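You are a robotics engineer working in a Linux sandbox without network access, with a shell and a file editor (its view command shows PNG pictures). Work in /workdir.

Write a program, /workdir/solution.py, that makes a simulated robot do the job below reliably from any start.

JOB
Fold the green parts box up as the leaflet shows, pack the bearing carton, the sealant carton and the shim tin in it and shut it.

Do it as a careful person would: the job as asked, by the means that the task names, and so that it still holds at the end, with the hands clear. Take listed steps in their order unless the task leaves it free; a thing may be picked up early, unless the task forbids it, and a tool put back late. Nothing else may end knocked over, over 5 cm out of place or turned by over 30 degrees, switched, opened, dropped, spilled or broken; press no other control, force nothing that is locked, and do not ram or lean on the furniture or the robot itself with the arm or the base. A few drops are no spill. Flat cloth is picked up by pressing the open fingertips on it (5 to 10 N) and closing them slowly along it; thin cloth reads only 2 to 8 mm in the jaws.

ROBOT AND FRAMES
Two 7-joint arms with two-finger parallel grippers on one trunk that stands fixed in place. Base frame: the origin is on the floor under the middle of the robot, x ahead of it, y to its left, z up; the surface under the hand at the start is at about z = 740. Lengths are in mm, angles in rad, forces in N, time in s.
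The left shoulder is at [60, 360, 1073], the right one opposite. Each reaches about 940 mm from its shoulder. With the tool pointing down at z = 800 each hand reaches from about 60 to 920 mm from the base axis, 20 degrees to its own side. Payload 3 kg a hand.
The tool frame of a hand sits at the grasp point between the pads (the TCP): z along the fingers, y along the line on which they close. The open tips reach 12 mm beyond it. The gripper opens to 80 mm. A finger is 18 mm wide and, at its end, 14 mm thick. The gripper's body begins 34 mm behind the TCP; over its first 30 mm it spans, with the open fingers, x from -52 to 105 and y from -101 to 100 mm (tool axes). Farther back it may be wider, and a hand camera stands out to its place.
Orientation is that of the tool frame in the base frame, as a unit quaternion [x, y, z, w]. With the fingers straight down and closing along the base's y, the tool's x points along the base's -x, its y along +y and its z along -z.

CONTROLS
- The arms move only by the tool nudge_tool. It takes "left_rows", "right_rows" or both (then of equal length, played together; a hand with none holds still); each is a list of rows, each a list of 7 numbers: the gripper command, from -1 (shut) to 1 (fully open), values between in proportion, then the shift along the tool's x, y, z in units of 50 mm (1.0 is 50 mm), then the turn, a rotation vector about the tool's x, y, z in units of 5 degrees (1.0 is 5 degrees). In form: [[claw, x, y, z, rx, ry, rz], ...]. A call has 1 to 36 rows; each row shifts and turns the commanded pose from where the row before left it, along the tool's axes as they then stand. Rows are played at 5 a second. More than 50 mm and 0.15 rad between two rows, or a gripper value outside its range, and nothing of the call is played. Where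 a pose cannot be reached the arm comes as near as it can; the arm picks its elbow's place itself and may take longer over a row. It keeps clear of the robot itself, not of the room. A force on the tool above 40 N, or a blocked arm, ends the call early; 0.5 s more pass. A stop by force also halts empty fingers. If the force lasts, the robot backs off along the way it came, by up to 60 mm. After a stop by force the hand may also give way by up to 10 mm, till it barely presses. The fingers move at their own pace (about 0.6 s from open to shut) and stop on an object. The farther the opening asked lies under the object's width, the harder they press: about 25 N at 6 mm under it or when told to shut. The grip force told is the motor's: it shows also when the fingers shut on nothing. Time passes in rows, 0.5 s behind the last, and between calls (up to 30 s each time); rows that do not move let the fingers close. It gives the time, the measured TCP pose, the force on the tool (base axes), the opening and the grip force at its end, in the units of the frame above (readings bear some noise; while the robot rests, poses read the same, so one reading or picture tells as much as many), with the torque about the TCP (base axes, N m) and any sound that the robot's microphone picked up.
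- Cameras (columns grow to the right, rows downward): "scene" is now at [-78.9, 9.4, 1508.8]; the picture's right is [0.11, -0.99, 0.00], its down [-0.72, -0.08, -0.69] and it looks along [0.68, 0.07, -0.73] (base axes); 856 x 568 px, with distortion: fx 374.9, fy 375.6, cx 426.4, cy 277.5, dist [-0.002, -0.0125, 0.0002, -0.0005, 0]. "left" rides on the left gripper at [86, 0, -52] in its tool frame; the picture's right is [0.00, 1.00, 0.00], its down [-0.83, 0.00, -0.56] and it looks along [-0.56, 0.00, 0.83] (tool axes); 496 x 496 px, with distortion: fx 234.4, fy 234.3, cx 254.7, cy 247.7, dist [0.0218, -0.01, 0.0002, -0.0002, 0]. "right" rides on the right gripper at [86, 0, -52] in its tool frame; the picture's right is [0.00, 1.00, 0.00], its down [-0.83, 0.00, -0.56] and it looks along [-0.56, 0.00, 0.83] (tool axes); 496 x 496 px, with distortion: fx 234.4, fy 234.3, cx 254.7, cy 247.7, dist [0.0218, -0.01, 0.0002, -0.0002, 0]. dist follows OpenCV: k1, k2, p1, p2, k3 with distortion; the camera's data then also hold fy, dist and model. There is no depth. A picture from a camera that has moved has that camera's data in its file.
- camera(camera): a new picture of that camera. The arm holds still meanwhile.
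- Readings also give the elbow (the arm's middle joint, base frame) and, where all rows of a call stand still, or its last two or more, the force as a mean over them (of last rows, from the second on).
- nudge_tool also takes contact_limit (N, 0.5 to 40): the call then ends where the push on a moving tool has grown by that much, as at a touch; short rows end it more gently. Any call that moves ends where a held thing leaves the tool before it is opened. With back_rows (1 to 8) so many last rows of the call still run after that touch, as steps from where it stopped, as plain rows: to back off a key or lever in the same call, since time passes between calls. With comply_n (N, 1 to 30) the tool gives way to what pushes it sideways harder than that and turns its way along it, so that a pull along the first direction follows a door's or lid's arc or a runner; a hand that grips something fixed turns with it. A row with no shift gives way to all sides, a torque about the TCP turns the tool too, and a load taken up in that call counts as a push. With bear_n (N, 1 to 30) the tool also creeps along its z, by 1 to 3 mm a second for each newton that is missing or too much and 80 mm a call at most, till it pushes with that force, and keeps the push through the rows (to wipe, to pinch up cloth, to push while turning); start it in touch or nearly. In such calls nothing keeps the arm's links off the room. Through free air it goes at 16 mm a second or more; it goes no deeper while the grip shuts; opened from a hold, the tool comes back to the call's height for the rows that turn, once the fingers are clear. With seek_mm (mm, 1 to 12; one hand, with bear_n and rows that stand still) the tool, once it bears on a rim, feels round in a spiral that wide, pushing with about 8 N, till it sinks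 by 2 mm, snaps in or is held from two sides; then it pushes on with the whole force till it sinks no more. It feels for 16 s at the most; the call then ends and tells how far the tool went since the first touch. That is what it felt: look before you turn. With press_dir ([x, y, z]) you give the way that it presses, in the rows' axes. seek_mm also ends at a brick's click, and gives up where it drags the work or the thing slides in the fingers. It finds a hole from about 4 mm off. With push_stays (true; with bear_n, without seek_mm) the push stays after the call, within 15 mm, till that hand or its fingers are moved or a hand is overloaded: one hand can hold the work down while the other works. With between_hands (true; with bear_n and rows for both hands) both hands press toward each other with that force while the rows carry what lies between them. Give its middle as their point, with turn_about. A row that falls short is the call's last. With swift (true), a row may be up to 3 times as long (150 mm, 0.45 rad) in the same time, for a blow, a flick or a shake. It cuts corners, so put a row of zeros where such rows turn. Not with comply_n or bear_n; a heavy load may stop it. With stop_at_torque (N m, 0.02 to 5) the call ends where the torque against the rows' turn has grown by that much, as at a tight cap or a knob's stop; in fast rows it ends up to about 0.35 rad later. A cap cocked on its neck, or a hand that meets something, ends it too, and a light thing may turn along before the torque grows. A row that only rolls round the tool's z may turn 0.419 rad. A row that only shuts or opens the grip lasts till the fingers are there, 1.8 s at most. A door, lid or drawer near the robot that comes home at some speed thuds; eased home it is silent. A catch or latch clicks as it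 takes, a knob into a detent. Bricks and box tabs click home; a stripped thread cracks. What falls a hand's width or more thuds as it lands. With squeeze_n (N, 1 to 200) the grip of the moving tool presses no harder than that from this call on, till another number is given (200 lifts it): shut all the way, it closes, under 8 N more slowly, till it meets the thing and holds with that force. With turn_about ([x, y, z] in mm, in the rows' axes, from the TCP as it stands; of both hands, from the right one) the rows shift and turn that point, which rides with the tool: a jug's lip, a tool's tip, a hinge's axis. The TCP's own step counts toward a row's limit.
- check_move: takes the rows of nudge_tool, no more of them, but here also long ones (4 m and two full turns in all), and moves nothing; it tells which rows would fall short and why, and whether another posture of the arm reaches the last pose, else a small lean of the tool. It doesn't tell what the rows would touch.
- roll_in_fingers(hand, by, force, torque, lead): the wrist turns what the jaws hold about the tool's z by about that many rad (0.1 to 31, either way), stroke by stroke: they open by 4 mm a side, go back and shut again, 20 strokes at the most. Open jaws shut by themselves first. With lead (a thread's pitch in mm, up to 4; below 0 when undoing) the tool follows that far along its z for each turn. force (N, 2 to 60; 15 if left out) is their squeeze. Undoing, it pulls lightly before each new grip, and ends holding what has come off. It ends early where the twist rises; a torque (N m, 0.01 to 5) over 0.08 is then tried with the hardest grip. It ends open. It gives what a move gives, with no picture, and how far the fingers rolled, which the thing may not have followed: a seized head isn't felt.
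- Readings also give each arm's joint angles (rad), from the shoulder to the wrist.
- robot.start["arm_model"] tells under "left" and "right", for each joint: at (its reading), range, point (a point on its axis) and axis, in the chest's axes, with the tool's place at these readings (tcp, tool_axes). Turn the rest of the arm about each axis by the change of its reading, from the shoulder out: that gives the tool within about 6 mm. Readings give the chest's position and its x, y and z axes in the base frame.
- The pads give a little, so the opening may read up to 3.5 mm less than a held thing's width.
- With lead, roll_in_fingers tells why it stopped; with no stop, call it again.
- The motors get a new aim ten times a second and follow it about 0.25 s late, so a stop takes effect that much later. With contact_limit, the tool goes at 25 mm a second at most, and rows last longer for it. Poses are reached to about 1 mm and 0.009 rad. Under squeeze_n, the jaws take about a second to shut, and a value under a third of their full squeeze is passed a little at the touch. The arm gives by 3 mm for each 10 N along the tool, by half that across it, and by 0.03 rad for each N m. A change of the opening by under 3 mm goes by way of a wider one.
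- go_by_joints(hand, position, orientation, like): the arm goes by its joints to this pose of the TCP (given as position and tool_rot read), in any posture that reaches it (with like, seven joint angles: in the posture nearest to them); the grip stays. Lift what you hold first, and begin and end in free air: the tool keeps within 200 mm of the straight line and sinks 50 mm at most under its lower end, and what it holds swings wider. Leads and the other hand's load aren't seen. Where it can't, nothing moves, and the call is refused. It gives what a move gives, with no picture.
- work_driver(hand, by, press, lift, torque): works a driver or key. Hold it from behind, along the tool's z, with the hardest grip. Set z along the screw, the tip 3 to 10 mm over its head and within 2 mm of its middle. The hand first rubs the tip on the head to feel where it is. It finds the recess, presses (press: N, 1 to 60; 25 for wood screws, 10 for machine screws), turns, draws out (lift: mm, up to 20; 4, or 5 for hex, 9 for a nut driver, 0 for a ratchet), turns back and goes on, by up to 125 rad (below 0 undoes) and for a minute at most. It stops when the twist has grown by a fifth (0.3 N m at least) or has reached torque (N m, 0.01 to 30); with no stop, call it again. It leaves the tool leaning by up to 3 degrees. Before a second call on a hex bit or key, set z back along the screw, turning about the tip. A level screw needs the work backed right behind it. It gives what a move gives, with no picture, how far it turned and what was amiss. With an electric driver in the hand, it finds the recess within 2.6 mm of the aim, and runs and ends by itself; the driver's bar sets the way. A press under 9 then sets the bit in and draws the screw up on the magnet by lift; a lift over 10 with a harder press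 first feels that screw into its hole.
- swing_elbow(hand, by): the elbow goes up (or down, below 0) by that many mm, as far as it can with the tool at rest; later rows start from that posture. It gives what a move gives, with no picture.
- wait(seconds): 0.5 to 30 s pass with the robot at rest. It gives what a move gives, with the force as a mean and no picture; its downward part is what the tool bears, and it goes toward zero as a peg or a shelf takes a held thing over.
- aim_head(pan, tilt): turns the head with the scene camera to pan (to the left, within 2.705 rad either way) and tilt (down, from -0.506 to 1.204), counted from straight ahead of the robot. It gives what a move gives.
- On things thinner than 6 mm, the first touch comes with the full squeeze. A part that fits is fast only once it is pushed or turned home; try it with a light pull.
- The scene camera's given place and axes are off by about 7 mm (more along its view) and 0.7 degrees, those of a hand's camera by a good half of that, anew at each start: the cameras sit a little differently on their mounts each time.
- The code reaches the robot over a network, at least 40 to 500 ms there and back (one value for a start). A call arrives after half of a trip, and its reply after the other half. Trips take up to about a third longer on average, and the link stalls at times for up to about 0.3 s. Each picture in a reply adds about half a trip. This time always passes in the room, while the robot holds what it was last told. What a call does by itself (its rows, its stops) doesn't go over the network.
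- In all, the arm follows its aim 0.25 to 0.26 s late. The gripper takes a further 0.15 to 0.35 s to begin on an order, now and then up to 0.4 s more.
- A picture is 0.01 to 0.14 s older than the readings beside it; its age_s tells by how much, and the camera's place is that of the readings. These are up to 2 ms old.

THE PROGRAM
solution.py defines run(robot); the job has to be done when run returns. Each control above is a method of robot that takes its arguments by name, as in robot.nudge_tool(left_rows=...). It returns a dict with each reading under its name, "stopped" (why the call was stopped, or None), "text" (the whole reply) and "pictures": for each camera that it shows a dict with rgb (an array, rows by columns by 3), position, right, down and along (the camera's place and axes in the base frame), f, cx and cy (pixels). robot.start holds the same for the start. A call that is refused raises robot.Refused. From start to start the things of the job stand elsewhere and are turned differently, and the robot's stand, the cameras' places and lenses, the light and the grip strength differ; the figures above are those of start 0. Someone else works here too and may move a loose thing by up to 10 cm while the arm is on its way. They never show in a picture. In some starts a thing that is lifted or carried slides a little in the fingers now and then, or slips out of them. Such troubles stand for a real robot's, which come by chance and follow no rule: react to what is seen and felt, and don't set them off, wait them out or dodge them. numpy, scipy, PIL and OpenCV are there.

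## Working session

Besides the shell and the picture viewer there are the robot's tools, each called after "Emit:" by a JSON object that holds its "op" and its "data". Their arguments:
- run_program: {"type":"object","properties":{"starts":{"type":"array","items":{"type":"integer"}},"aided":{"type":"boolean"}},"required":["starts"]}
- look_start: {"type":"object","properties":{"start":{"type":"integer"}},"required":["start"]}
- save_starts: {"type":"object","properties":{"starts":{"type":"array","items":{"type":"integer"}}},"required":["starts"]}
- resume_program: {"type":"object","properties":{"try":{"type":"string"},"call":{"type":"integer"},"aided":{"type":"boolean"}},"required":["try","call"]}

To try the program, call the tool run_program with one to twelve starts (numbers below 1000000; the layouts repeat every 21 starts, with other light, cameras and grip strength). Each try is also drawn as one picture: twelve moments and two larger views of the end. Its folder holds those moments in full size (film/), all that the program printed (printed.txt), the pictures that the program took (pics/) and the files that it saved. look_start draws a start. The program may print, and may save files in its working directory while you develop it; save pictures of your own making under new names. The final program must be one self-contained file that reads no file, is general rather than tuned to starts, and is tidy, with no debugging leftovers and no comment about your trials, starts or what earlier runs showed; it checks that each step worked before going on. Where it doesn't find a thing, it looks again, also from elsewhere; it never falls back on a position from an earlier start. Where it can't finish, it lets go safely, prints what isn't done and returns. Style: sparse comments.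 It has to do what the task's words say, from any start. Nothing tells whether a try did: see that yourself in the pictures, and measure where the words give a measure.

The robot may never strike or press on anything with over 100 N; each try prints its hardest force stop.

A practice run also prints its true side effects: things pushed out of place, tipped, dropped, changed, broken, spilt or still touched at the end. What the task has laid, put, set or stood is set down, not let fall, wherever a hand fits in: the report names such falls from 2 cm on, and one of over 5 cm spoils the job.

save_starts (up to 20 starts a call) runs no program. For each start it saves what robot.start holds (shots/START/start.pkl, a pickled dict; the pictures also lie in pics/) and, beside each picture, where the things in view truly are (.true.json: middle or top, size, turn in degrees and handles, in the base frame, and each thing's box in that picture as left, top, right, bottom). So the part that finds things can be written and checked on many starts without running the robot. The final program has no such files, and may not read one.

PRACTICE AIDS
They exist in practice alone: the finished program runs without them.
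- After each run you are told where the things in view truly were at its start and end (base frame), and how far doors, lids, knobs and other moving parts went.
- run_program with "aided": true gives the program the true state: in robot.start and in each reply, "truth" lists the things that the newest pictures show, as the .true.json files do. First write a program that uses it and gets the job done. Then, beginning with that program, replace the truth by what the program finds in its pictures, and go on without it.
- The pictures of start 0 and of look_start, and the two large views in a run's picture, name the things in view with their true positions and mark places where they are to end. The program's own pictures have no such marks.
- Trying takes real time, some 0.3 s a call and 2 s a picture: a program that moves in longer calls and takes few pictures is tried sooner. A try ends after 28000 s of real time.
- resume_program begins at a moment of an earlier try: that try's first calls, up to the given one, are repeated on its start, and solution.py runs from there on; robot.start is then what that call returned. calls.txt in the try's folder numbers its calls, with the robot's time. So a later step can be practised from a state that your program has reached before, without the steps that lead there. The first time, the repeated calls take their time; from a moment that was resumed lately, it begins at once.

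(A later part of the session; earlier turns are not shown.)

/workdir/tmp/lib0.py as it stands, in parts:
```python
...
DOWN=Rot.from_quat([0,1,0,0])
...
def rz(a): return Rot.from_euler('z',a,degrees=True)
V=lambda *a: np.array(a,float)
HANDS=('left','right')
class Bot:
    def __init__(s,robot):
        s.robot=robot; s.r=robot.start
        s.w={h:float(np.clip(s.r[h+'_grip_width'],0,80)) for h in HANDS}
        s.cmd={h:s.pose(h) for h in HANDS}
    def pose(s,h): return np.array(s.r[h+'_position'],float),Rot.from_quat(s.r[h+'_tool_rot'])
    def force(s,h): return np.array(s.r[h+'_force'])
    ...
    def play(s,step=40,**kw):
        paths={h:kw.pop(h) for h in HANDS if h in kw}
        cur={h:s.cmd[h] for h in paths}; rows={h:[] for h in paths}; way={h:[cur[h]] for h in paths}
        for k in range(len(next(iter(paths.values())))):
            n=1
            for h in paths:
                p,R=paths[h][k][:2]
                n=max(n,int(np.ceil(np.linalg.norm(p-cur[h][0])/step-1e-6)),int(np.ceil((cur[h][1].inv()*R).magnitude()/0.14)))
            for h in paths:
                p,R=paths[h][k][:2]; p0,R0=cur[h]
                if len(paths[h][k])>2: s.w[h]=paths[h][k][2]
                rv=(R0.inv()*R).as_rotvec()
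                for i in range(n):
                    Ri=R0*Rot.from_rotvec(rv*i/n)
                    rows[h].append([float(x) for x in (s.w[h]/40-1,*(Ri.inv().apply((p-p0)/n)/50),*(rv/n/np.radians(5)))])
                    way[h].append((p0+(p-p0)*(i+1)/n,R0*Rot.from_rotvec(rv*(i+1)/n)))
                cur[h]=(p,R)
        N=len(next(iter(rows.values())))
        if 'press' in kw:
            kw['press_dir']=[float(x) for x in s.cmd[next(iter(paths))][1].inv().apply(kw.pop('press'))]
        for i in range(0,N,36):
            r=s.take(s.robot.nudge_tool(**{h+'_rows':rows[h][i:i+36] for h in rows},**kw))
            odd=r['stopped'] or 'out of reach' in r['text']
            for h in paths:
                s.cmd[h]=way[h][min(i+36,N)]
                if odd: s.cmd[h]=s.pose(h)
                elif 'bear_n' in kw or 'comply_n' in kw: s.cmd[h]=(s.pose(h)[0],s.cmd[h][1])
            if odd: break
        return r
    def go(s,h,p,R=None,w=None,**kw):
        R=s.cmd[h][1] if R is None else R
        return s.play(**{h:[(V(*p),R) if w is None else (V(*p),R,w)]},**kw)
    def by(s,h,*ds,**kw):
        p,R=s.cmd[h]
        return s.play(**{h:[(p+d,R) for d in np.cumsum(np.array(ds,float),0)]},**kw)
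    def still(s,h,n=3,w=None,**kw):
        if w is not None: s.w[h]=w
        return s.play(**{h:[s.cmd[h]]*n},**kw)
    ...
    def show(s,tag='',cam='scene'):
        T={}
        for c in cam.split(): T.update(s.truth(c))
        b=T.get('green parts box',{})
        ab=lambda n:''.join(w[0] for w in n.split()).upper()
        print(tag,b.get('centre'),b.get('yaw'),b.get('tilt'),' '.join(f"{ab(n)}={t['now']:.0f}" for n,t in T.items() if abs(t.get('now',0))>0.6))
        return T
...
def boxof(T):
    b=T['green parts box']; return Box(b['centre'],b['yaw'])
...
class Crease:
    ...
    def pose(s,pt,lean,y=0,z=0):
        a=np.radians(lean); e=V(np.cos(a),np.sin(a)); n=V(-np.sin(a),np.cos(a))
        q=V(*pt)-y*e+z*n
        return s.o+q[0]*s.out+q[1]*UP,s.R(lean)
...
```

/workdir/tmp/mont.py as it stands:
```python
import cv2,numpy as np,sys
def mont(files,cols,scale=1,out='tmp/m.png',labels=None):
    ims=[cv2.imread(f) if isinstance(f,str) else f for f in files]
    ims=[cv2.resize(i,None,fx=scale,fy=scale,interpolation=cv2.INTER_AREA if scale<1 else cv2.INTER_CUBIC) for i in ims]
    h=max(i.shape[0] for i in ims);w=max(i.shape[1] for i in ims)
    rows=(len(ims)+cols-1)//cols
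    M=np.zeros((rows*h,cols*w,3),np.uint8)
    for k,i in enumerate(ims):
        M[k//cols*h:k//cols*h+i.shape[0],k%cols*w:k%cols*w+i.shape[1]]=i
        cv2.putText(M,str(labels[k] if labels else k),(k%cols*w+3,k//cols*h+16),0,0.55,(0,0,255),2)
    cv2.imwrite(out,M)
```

```bash
cd /workdir
cat > tmp/vis.py <<'E'
import cv2,json,numpy as np
def load(p):
    c=json.load(open(p+'.json')); c['rgb']=cv2.imread(p+'.png')[...,::-1].copy(); return c
def proj(c,P):
    d=P-np.array(c['position']); z=d@c['along']; x=d@c['right']/z; y=d@c['down']/z
    k1,k2,p1,p2,_=c['dist']; r=x*x+y*y; s=1+k1*r+k2*r*r
    return (c['f']*(x*s+2*p1*x*y+p2*(r+2*x*x))+c['cx']).astype(np.float32),(c['fy']*(y*s+p1*(r+2*y*y)+2*p2*x*y)+c['cy']).astype(np.float32)
E
cat > tmp/a.py <<'E'
import sys,glob; sys.path.insert(0,'tmp')
from mont import *; from vis import *
g=sorted(glob.glob('runs/003_start10/pics/*right.png'))[1:]
S=3;out=[]
for f,p,sx,yy in ((g[0],[520,60,950],-1,0),(g[4],[519.5,60.3,950.7],1,0)):
    c=load(f[:-4])
    a,z=np.meshgrid(np.arange(-130,130,1/S),np.arange(-260,30,1/S))
    P=np.stack([p[0]+sx*a,p[1]+0*a+yy,p[2]-z],-1)
    o=cv2.remap((255*(c['rgb'][...,::-1]/255.)**0.6).astype(np.uint8),*proj(c,P),cv2.INTER_CUBIC)
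    for k in range(-120,130,20):
        for j in range(-240,30,20):
            cv2.drawMarker(o,(int((k+130)*S),int((j+260)*S)),(0,0,255),0,5)
            if k%40==0 and j%40==0: cv2.putText(o,f'{k},{j}',(int((k+130)*S)+3,int((j+260)*S)-3),0,0.4,(0,255,255))
    out.append(o)
mont(out,2)
import json
for i in range(20):
    c=load(f'shots/{i}/pics/000_scene')
    y,x=np.meshgrid(np.arange(1100,-700,-4.),np.arange(1250,400,-4.))
    o=cv2.remap(c['rgb'][...,::-1].copy(),*proj(c,np.stack([x,y,740+0*x],-1)),cv2.INTER_LINEAR)
    for X in (500,600,1000): o[(1250-X)//4,::4]=(0,0,255)
    for Y in (-300,0,700): o[::4,(1100-Y)//4]=(255,0,0)
    if i==0: out=[]
    out.append(o)
mont(out,4,1,'tmp/m2.png')
E
python3 tmp/a.py
```

```text
(no output)
```

View /workdir/tmp/m.png

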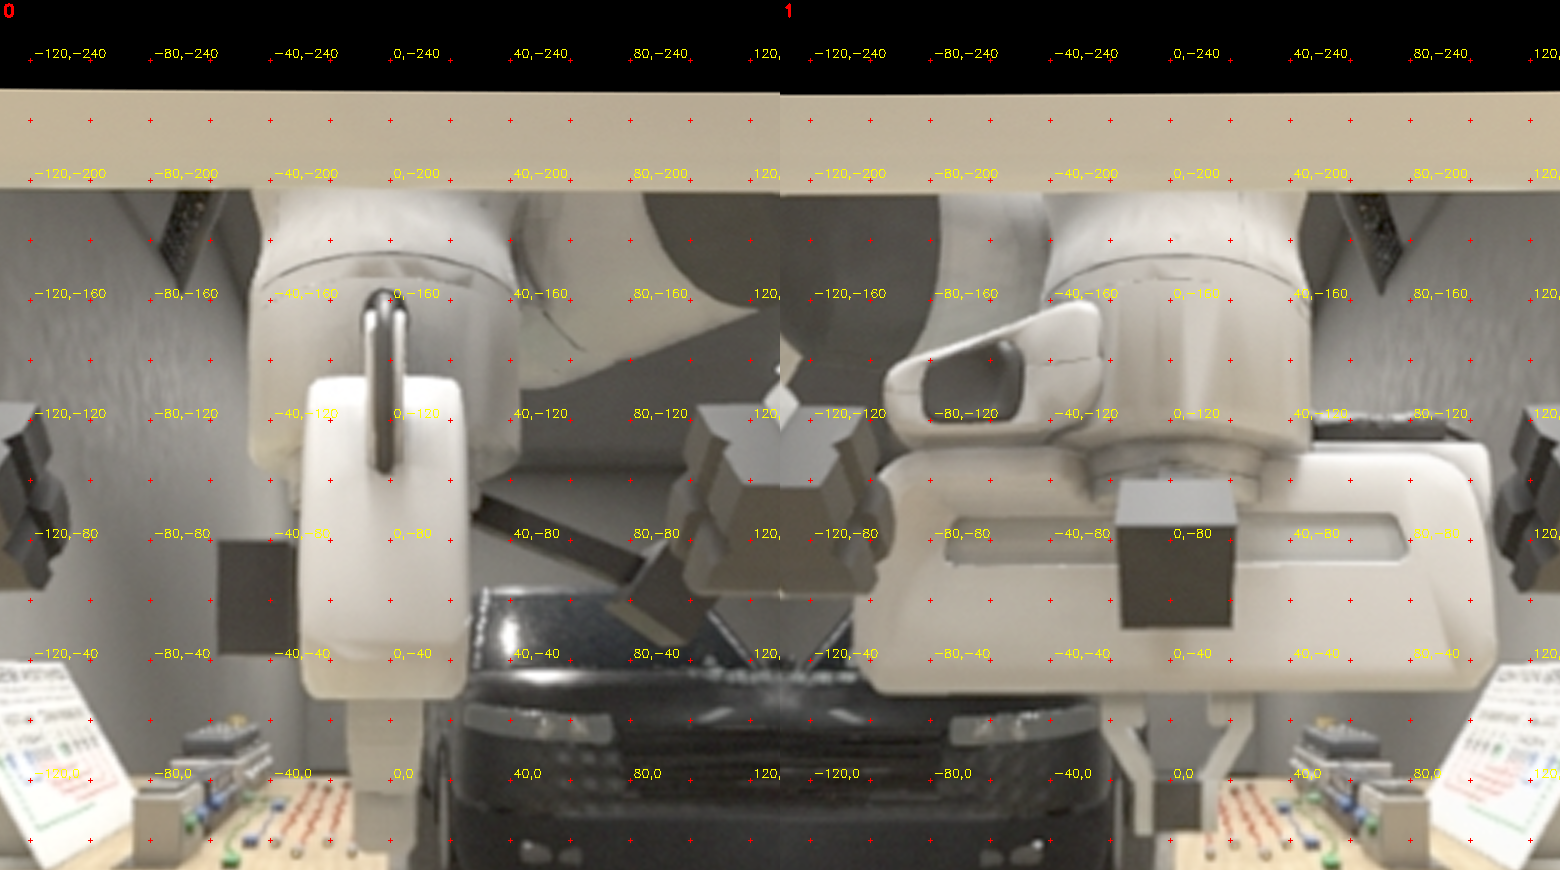

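View /workdir/tmp/m2.png

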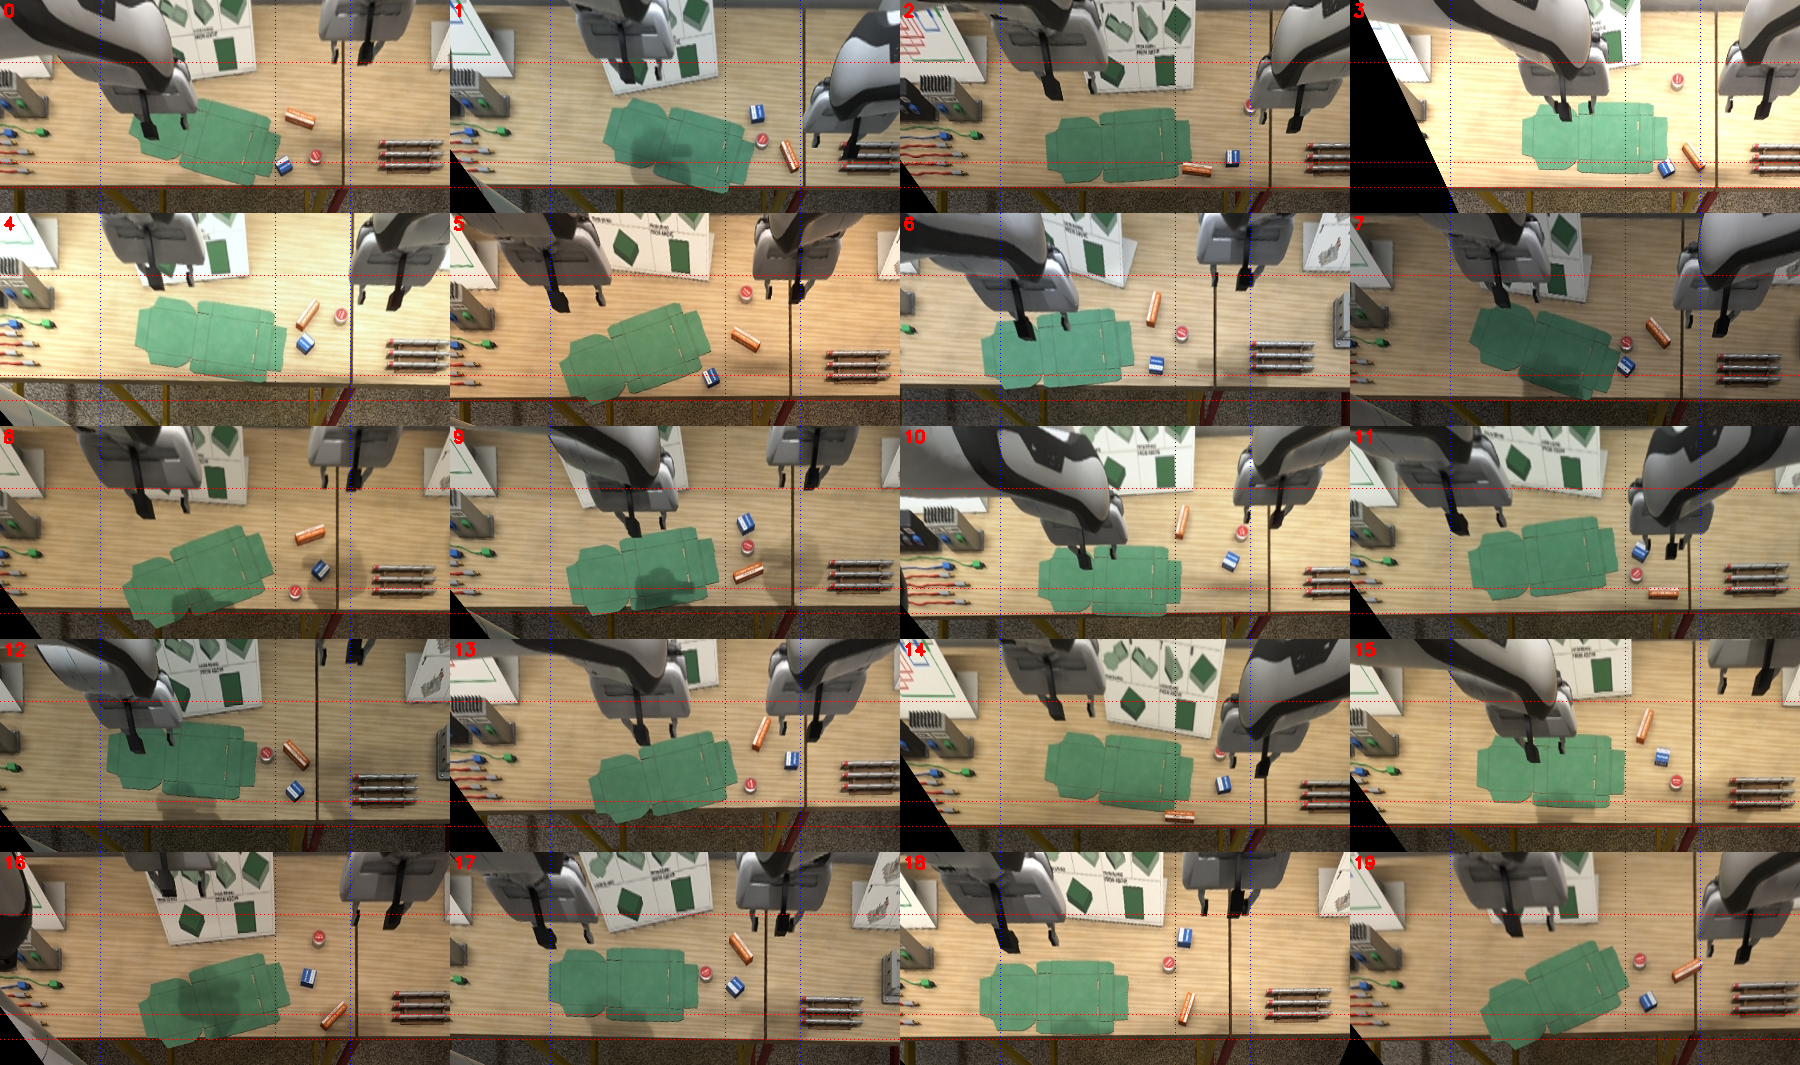

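```bash
cd /workdir
cat >> tmp/lib0.py <<'E'
TIP=12.5
def tilt(lu,lv): 
    a=np.hypot(lu,lv)
    return Rot.from_rotvec(V(-lv,lu,0)*np.pi/180)
def rot(B,yaw,lu=0,lv=0): return B.R*tilt(lu,lv)*rz(yaw)*DOWN
def drop(R,w=0): return max(-R.apply([x,y,TIP])[2] for x in(-9,9) for y in(-w/2-14,w/2+14))
def hold(b,B,h,u,v,R,N=25,z=3,hi=80):
    d=drop(R)
    b.play(**{h:[(B.p(u,v,hi+d),R,0),(B.p(u,v,z+d+6),R,0)]})
    b.go(h,B.p(u,v,z+d),step=3)
    b.still(h,7,bear_n=N,push_stays=True,press=[0,0,-1])
def release(b,B,h,hi=80):
    p,R=b.pose(h); b.by(h,(0,0,12)); b.cmd[h]=(b.pose(h)[0],b.cmd[h][1])
    p=b.cmd[h][0]; b.go(h,(p[0],p[1],740+hi+drop(R)))
def tip_path(L,th):
    t=np.radians(th)
    if th<=90:
        d=np.interp(th,[28,50,80],[0,4,8]); 
        return V(L*np.cos(t)+1.5*np.sin(t),1.5+L*np.sin(t)-1.5*np.cos(t)-d)
    r=L-8
    return V(r*np.cos(t)+1.5*np.sin(t),1.5+r*np.sin(t)-1.5*np.cos(t))
def fold(b,B,h,o,out,R,L,top,half=9,log=None):
    o=B.p(*o,0); out=B.d(*out,0)
    P=lambda s,z: o+out*(s+half)+V(0,0,z+TIP)
    b.play(**{h:[(P(L+9,70),R,0),(P(L+9,6),R,0)]}); b.go(h,P(L+7,0),step=4)
    b.by(h,-out*14,step=2,contact_limit=4)
    e=(b.pose(h)[0]-o)@out-half-L; z0=b.pose(h)[0][2]-740-TIP
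    b.go(h,P(L+e-2.5,-0.4)); b.still(h,2)
    print(' edge %.1f z %.1f'%(e,z0),B.f(b.force(h)))
    def at(th):
        s,z=tip_path(L,th); return (P(s+e-np.interp(th,[35,70,120],[2.5,1.2,0]),z),R)
    t0=0
    for t1 in top:
        b.play(**{h:[at(t) for t in np.linspace(t0,t1,int(abs(t1-t0)/7)+2)[1:]]}); t0=t1
        if log: b.show('  %d %s'%(t1,B.f(b.force(h))),log)
    back=max(t0-65,40)
    b.play(**{h:[at(t) for t in np.linspace(t0,back,6)[1:]]})
    b.by(h,out*12); p=b.cmd[h][0]; b.go(h,(p[0],p[1],740+90+TIP))
E
cat > tmp/e.py <<'E'
def run(robot):
    b=Bot(robot); B=boxof(b.show())
    b.play(left=[(B.p(130,90,160),rot(B,-90),0),(B.p(150,60,110),rot(B,-180),0)],right=[(B.p(-55,-200,140),rot(B,0),0),(B.p(-55,-50,100),rot(B,0,0,-15),0)])
    hold(b,B,'right',-55,-50,rot(B,0,0,-15))
    fold(b,B,'left',(91.5,55),(1,0),rot(B,-180),53,[50,90,130,155],log='scene left')
    release(b,B,'right'); B=boxof(b.show('far','scene left'))
    b.go('right',B.p(-155,-50,100),rot(B,0))
    hold(b,B,'left',55,50,rot(B,-180,0,15))
    fold(b,B,'right',(-91.5,-50),(-1,0),rot(B,0),53,[90,145],log='scene right')
    release(b,B,'left'); B=boxof(b.show('near','scene right left'))
E
cat tmp/lib0.py tmp/e.py > solution.py
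```

```text
(no output)
```

Emit:
{"op": "run_program", "data": {"starts": [10], "aided": true}}

```text
start 10: the program ran to its end; ended at 68 s after 52 calls; force stops 0; side effects: none; picture: runs/012_start10/film.png
truly, at the start (base frame, mm): green parts box middle [645.0, 199.0, 741.0], turned -2.0 degrees; bearing carton middle [709.0, -209.0, 749.0], turned -118.0 degrees; green parts box inside top [645.0, 200.0, 743.0], turned -2.0 degrees; sealant carton middle [870.0, -15.0, 750.0], turned 166.0 degrees; shim tin middle [820.0, -253.0, 749.0], turned -165.0 degrees; green parts box left side middle [527.0, 203.0, 741.0], turned to -0.0 degrees (shut 90.0, open 0.0); green parts box left back ear middle [532.0, 325.0, 741.0], turned to 0.0 degrees (shut 90.0, open 0.0); green parts box left front ear middle [523.0, 81.0, 741.0], turned to -0.0 degrees (shut 90.0, open 0.0); green parts box back wall middle [650.0, 322.0, 741.0], turned to -0.0 degrees (shut 90.0, open 0.0); green parts box front wall middle [641.0, 76.0, 741.0], turned to -0.0 degrees (shut 90.0, open 0.0); green parts box left lid wing middle [546.0, 447.0, 741.0], turned to 0.0 degrees (shut 90.0, open 0.0); green parts box wall top middle [640.0, 46.0, 741.0], turned to -0.0 degrees (shut 90.0, open 0.0); green parts box inner wall middle [639.0, 16.0, 741.0], turned to -0.0 degrees (shut 90.0, open 0.0); green parts box lid middle [654.0, 440.0, 741.0], turned to 0.0 degrees (shut 90.0, open 0.0); green parts box right side middle [763.0, 195.0, 741.0], turned to 0.0 degrees (shut 90.0, open 0.0); green parts box right back ear middle [768.0, 317.0, 741.0], turned to 0.0 degrees (shut 90.0, open 0.0)
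truly, at the end (base frame, mm): green parts box middle [645.0, 200.0, 742.0], turned -1.0 degrees; bearing carton middle [709.0, -209.0, 749.0], turned -118.0 degrees; green parts box inside top [645.0, 202.0, 743.0], turned -1.0 degrees; sealant carton middle [870.0, -15.0, 750.0], turned 166.0 degrees; green parts box left side middle [527.0, 203.0, 742.0], turned to 1.3 degrees (shut 90.0, open 0.0); green parts box left front ear middle [525.0, 81.0, 742.0], turned to 0.0 degrees (shut 90.0, open 0.0); green parts box right side middle [764.0, 198.0, 742.0], turned to 0.1 degrees (shut 90.0, open 0.0); green parts box back wall middle [648.0, 324.0, 742.0], turned to -0.0 degrees (shut 90.0, open 0.0); green parts box right back ear middle [766.0, 320.0, 742.0], turned to 0.1 degrees (shut 90.0, open 0.0); green parts box front wall middle [643.0, 77.0, 742.0], turned to 0.0 degrees (shut 90.0, open 0.0); green parts box wall top middle [642.0, 47.0, 742.0], turned to -0.0 degrees (shut 90.0, open 0.0); green parts box inner wall middle [641.0, 18.0, 742.0], turned to -0.0 degrees (shut 90.0, open 0.0); green parts box left back ear middle [530.0, 326.0, 742.0], turned to 0.0 degrees (shut 90.0, open 0.0); green parts box right front ear middle [761.0, 75.0, 742.0], turned to 0.0 degrees (shut 90.0, open 0.0); green parts box lid middle [651.0, 442.0, 741.0], turned to 0.0 degrees (shut 90.0, open 0.0); green parts box right lid wing middle [759.0, 443.0, 742.0], turned to 0.0 degrees (shut 90.0, open 0.0)
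truly, parts that move: green parts box left side turns from 90 (shut) to 0 (open) degrees: -0 at the start, -0 to 1.8 on the way, 1.3 at the end; green parts box left back ear turns from 90 (shut) to 0 (open) degrees: 0 at the start, 0 to 0 on the way, 0 at the end; green parts box left front ear turns from 90 (shut) to 0 (open) degrees: -0 at the start, -0 to -0 on the way, 0 at the end; green parts box back wall turns from 90 (shut) to 0 (open) degrees: -0 at the start, -0 to 0.1 on the way, -0 at the end; green parts box front wall turns from 90 (shut) to 0 (open) degrees: -0 at the start, -0 to -0 on the way, 0 at the end; green parts box left lid wing turns from 90 (shut) to 0 (open) degrees: 0 at the start, 0 to 0 on the way, 0 at the end; green parts box wall top turns from 90 (shut) to 0 (open) degrees: -0 at the start, -0 to -0 on the way, -0 at the end; green parts box inner wall turns from 90 (shut) to 0 (open) degrees: -0 at the start, -0 to -0 on the way, -0 at the end
 [645.0, 199.0, 741.0] -2.0 0 
 edge 0.8 z -0.1 [ 4.8  0.5 -0.7]
  50 [ 1.2  0.8 -0.3] [646.0, 201.0, 741.0] -1.0 0 
  90 [-0.7 -0.6  0.8] [646.0, 201.0, 741.0] -1.0 0 
  130 [-0.2 -0.2  0. ] [646.0, 201.0, 741.0] -1.0 0 
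  155 [0.1 0.8 0.1] [646.0, 201.0, 741.0] -1.0 0 
far [645.0, 201.0, 742.0] -1.0 0 
 edge -0.9 z -4.0 [-3.8 -0.8 -0.7]
  90 [-0.1  0.6  0.5] [647.0, 200.0, 741.0] -1.0 0 LS=1
  ! right hand out of reach, approached as far as the arm can: row 4 (row 4: the arm would meet the other arm; short by 5.0 mm and 0.0 rad)
  145 [ 1.   0.6 -0.6] [647.0, 200.0, 741.0] -1.0 0 LS=1
  ! right hand out of reach, approached as far as the arm can: row 1 (row 1: the arm would meet the other arm; short by 17.0 mm and 0.0 rad)
  ! right hand out of reach, approached as far as the arm can: row 1 (row 1: the arm would meet the other arm; short by 11.0 mm and 0.0 rad)
near [645.0, 200.0, 742.0] -1.0 0 LS=1
```

```bash
cd /workdir; python3 - <<'E'
s=open('tmp/lib0.py').read()
s=s.replace("s.cmd={h:s.pose(h) for h in HANDS}","s.cmd={h:s.pose(h) for h in HANDS}; s.n={h:1 for h in HANDS}")
s=s.replace("""                if odd: s.cmd[h]=s.pose(h)
                elif 'bear_n' in kw or 'comply_n' in kw: s.cmd[h]=(s.pose(h)[0],s.cmd[h][1])
""","""                if odd and 'as much as was asked' not in r['text']: s.cmd[h]=s.pose(h); s.n[h]=0
                elif odd or 'bear_n' in kw or 'comply_n' in kw: s.cmd[h]=(s.pose(h)[0],s.cmd[h][1]); s.n[h]=0
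                elif s.pose(h)[0][2]>815 and np.linalg.norm(s.force(h))<2 and s.n[h]<6:
                    s.n[h]+=1; s.cmd[h]=(s.cmd[h][0]+(s.pose(h)[0]-s.cmd[h][0])/s.n[h],s.cmd[h][1])
""")
s=s.replace("""    p,R=b.pose(h); b.by(h,(0,0,12)); b.cmd[h]=(b.pose(h)[0],b.cmd[h][1])
    p=b.cmd[h][0]; b.go(h,(p[0],p[1],740+hi+drop(R)))""","""    b.by(h,(0,0,20),(0,0,35),(0,0,35))""")
s=s.replace("""    b.go(h,P(L+e-2.5,-0.4)); b.still(h,2)
    print(' edge %.1f z %.1f'%(e,z0),B.f(b.force(h)))
""","""    d=2.5
    for i in range(4):
        b.play(**{h:[(P(L+e-d,-0.4),R)]*3}); f=b.force(h)@out
        if f>F-1: break
        d+=min(2.5,(F-f)/2.5)
    e1=(b.pose(h)[0]-o)@out-half-L; d-=e-e1; e=e1
    print(' edge %.1f z %.1f d %.1f'%(e,z0,d),B.f(b.force(h)))
""").replace("[2.5,1.2,0]","[d,1.2,0]").replace("half=9,log=None","half=9,log=None,F=11")
open('tmp/lib0.py','w').write(s)
E
cat > tmp/e.py <<'E'
def run(robot):
    b=Bot(robot); B=boxof(b.show())
    b.play(left=[(B.p(130,90,160),rot(B,-90),0),(B.p(150,60,110),rot(B,-180),0)],right=[(B.p(-55,-200,140),rot(B,0),0),(B.p(-55,-50,100),rot(B,0,0,-15),0)])
    hold(b,B,'right',-55,-50,rot(B,0,0,-15))
    fold(b,B,'left',(91.5,55),(1,0),rot(B,-180),53,[50,90,130,155],log='scene left')
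    release(b,B,'right'); B=boxof(b.show('far','scene left'))
    b.go('right',B.p(-155,-50,100),rot(B,0))
    hold(b,B,'left',60,60,rot(B,-180,0,20))
    fold(b,B,'right',(-91.5,-60),(-1,0),rot(B,0),53,[90,145],log='scene right')
    release(b,B,'left'); B=boxof(b.show('near','scene right left'))
E
cat tmp/lib0.py tmp/e.py > solution.py
```

```text
(no output)
```

Emit:
{"op": "run_program", "data": {"starts": [10], "aided": true}}

```text
start 10: the program ran to its end; ended at 75 s after 54 calls; force stops 0; side effects: none; picture: runs/013_start10/film.png
truly, at the start (base frame, mm): green parts box middle [645.0, 199.0, 741.0], turned -2.0 degrees; bearing carton middle [709.0, -209.0, 749.0], turned -118.0 degrees; green parts box inside top [645.0, 200.0, 743.0], turned -2.0 degrees; sealant carton middle [870.0, -15.0, 750.0], turned 166.0 degrees; shim tin middle [820.0, -253.0, 749.0], turned -165.0 degrees; green parts box left side middle [527.0, 203.0, 741.0], turned to -0.0 degrees (shut 90.0, open 0.0); green parts box left back ear middle [532.0, 325.0, 741.0], turned to 0.0 degrees (shut 90.0, open 0.0); green parts box left front ear middle [523.0, 81.0, 741.0], turned to -0.0 degrees (shut 90.0, open 0.0); green parts box back wall middle [650.0, 322.0, 741.0], turned to -0.0 degrees (shut 90.0, open 0.0); green parts box front wall middle [641.0, 76.0, 741.0], turned to -0.0 degrees (shut 90.0, open 0.0); green parts box left lid wing middle [546.0, 447.0, 741.0], turned to 0.0 degrees (shut 90.0, open 0.0); green parts box wall top middle [640.0, 46.0, 741.0], turned to -0.0 degrees (shut 90.0, open 0.0); green parts box inner wall middle [639.0, 16.0, 741.0], turned to -0.0 degrees (shut 90.0, open 0.0); green parts box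 lid middle [654.0, 440.0, 741.0], turned to 0.0 degrees (shut 90.0, open 0.0); green parts box right side middle [763.0, 195.0, 741.0], turned to 0.0 degrees (shut 90.0, open 0.0); green parts box right back ear middle [768.0, 317.0, 741.0], turned to 0.0 degrees (shut 90.0, open 0.0)
truly, at the end (base frame, mm): green parts box middle [651.0, 200.0, 741.0], turned 1.0 degrees; bearing carton middle [709.0, -209.0, 749.0], turned -118.0 degrees; green parts box inside top [651.0, 202.0, 743.0], turned 1.0 degrees; sealant carton middle [870.0, -15.0, 750.0], turned 166.0 degrees; shim tin middle [820.0, -253.0, 749.0], turned -165.0 degrees; green parts box left side middle [533.0, 199.0, 744.0], turned to 5.1 degrees (shut 90.0, open 0.0); green parts box left front ear middle [534.0, 76.0, 744.0], turned to 0.0 degrees (shut 90.0, open 0.0); green parts box right side middle [769.0, 201.0, 743.0], turned to 4.0 degrees (shut 90.0, open 0.0); green parts box back wall middle [650.0, 323.0, 742.0], turned to 0.2 degrees (shut 90.0, open 0.0); green parts box right back ear middle [767.0, 324.0, 743.0], turned to -0.0 degrees (shut 90.0, open 0.0); green parts box front wall middle [652.0, 77.0, 742.0], turned to 0.1 degrees (shut 90.0, open 0.0); green parts box wall top middle [653.0, 47.0, 742.0], turned to -0.0 degrees (shut 90.0, open 0.0); green parts box inner wall middle [653.0, 17.0, 742.0], turned to -0.0 degrees (shut 90.0, open 0.0); green parts box left back ear middle [532.0, 321.0, 744.0], turned to 0.1 degrees (shut 90.0, open 0.0); green parts box right front ear middle [770.0, 79.0, 743.0], turned to -0.0 degrees (shut 90.0, open 0.0); green parts box lid middle [648.0, 441.0, 742.0], turned to -0.3 degrees (shut 90.0, open 0.0)
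truly, parts that move: green parts box left side turns from 90 (shut) to 0 (open) degrees: -0 at the start, -0 to 5.1 on the way, 5.1 at the end; green parts box left back ear turns from 90 (shut) to 0 (open) degrees: 0 at the start, 0 to 0.1 on the way, 0.1 at the end; green parts box left front ear turns from 90 (shut) to 0 (open) degrees: -0 at the start, -0 to -0 on the way, 0 at the end; green parts box back wall turns from 90 (shut) to 0 (open) degrees: -0 at the start, -0 to 0.4 on the way, 0.2 at the end; green parts box front wall turns from 90 (shut) to 0 (open) degrees: -0 at the start, -0 to 0.1 on the way, 0.1 at the end; green parts box left lid wing turns from 90 (shut) to 0 (open) degrees: 0 at the start, 0 to 0 on the way, 0 at the end; green parts box wall top turns from 90 (shut) to 0 (open) degrees: -0 at the start, -0 to -0 on the way, -0 at the end; green parts box inner wall turns from 90 (shut) to 0 (open) degrees: -0 at the start, -0 to -0 on the way, -0 at the end
 [645.0, 199.0, 741.0] -2.0 0 
 edge -0.3 z -0.2 d 3.8 [11.5  3.3 -0.6]
  50 [-0.5 -0.3  0.5] [645.0, 201.0, 741.0] -1.0 0 RS=4
  90 [ 0.1  0.  -0.3] [645.0, 201.0, 741.0] -1.0 0 RS=4
  130 [ 0.2 -0.3  0.7] [645.0, 201.0, 741.0] -1.0 0 RS=4
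  155 [-0.   0.3  0.2] [645.0, 201.0, 741.0] -1.0 0 RS=4
far [645.0, 201.0, 742.0] -1.0 0 RS=4
 edge -5.3 z 1.2 d 5.2 [-6.8 -3.3  1. ]
  90 [ 0.6 -0.1  0.8] [652.0, 200.0, 741.0] 1.0 0 LS=5 RS=4
  145 [-0.3 -1.3 -0.2] [652.0, 200.0, 741.0] 1.0 0 RS=4 LS=5
near [651.0, 200.0, 741.0] 1.0 0 LS=5 RS=4
```

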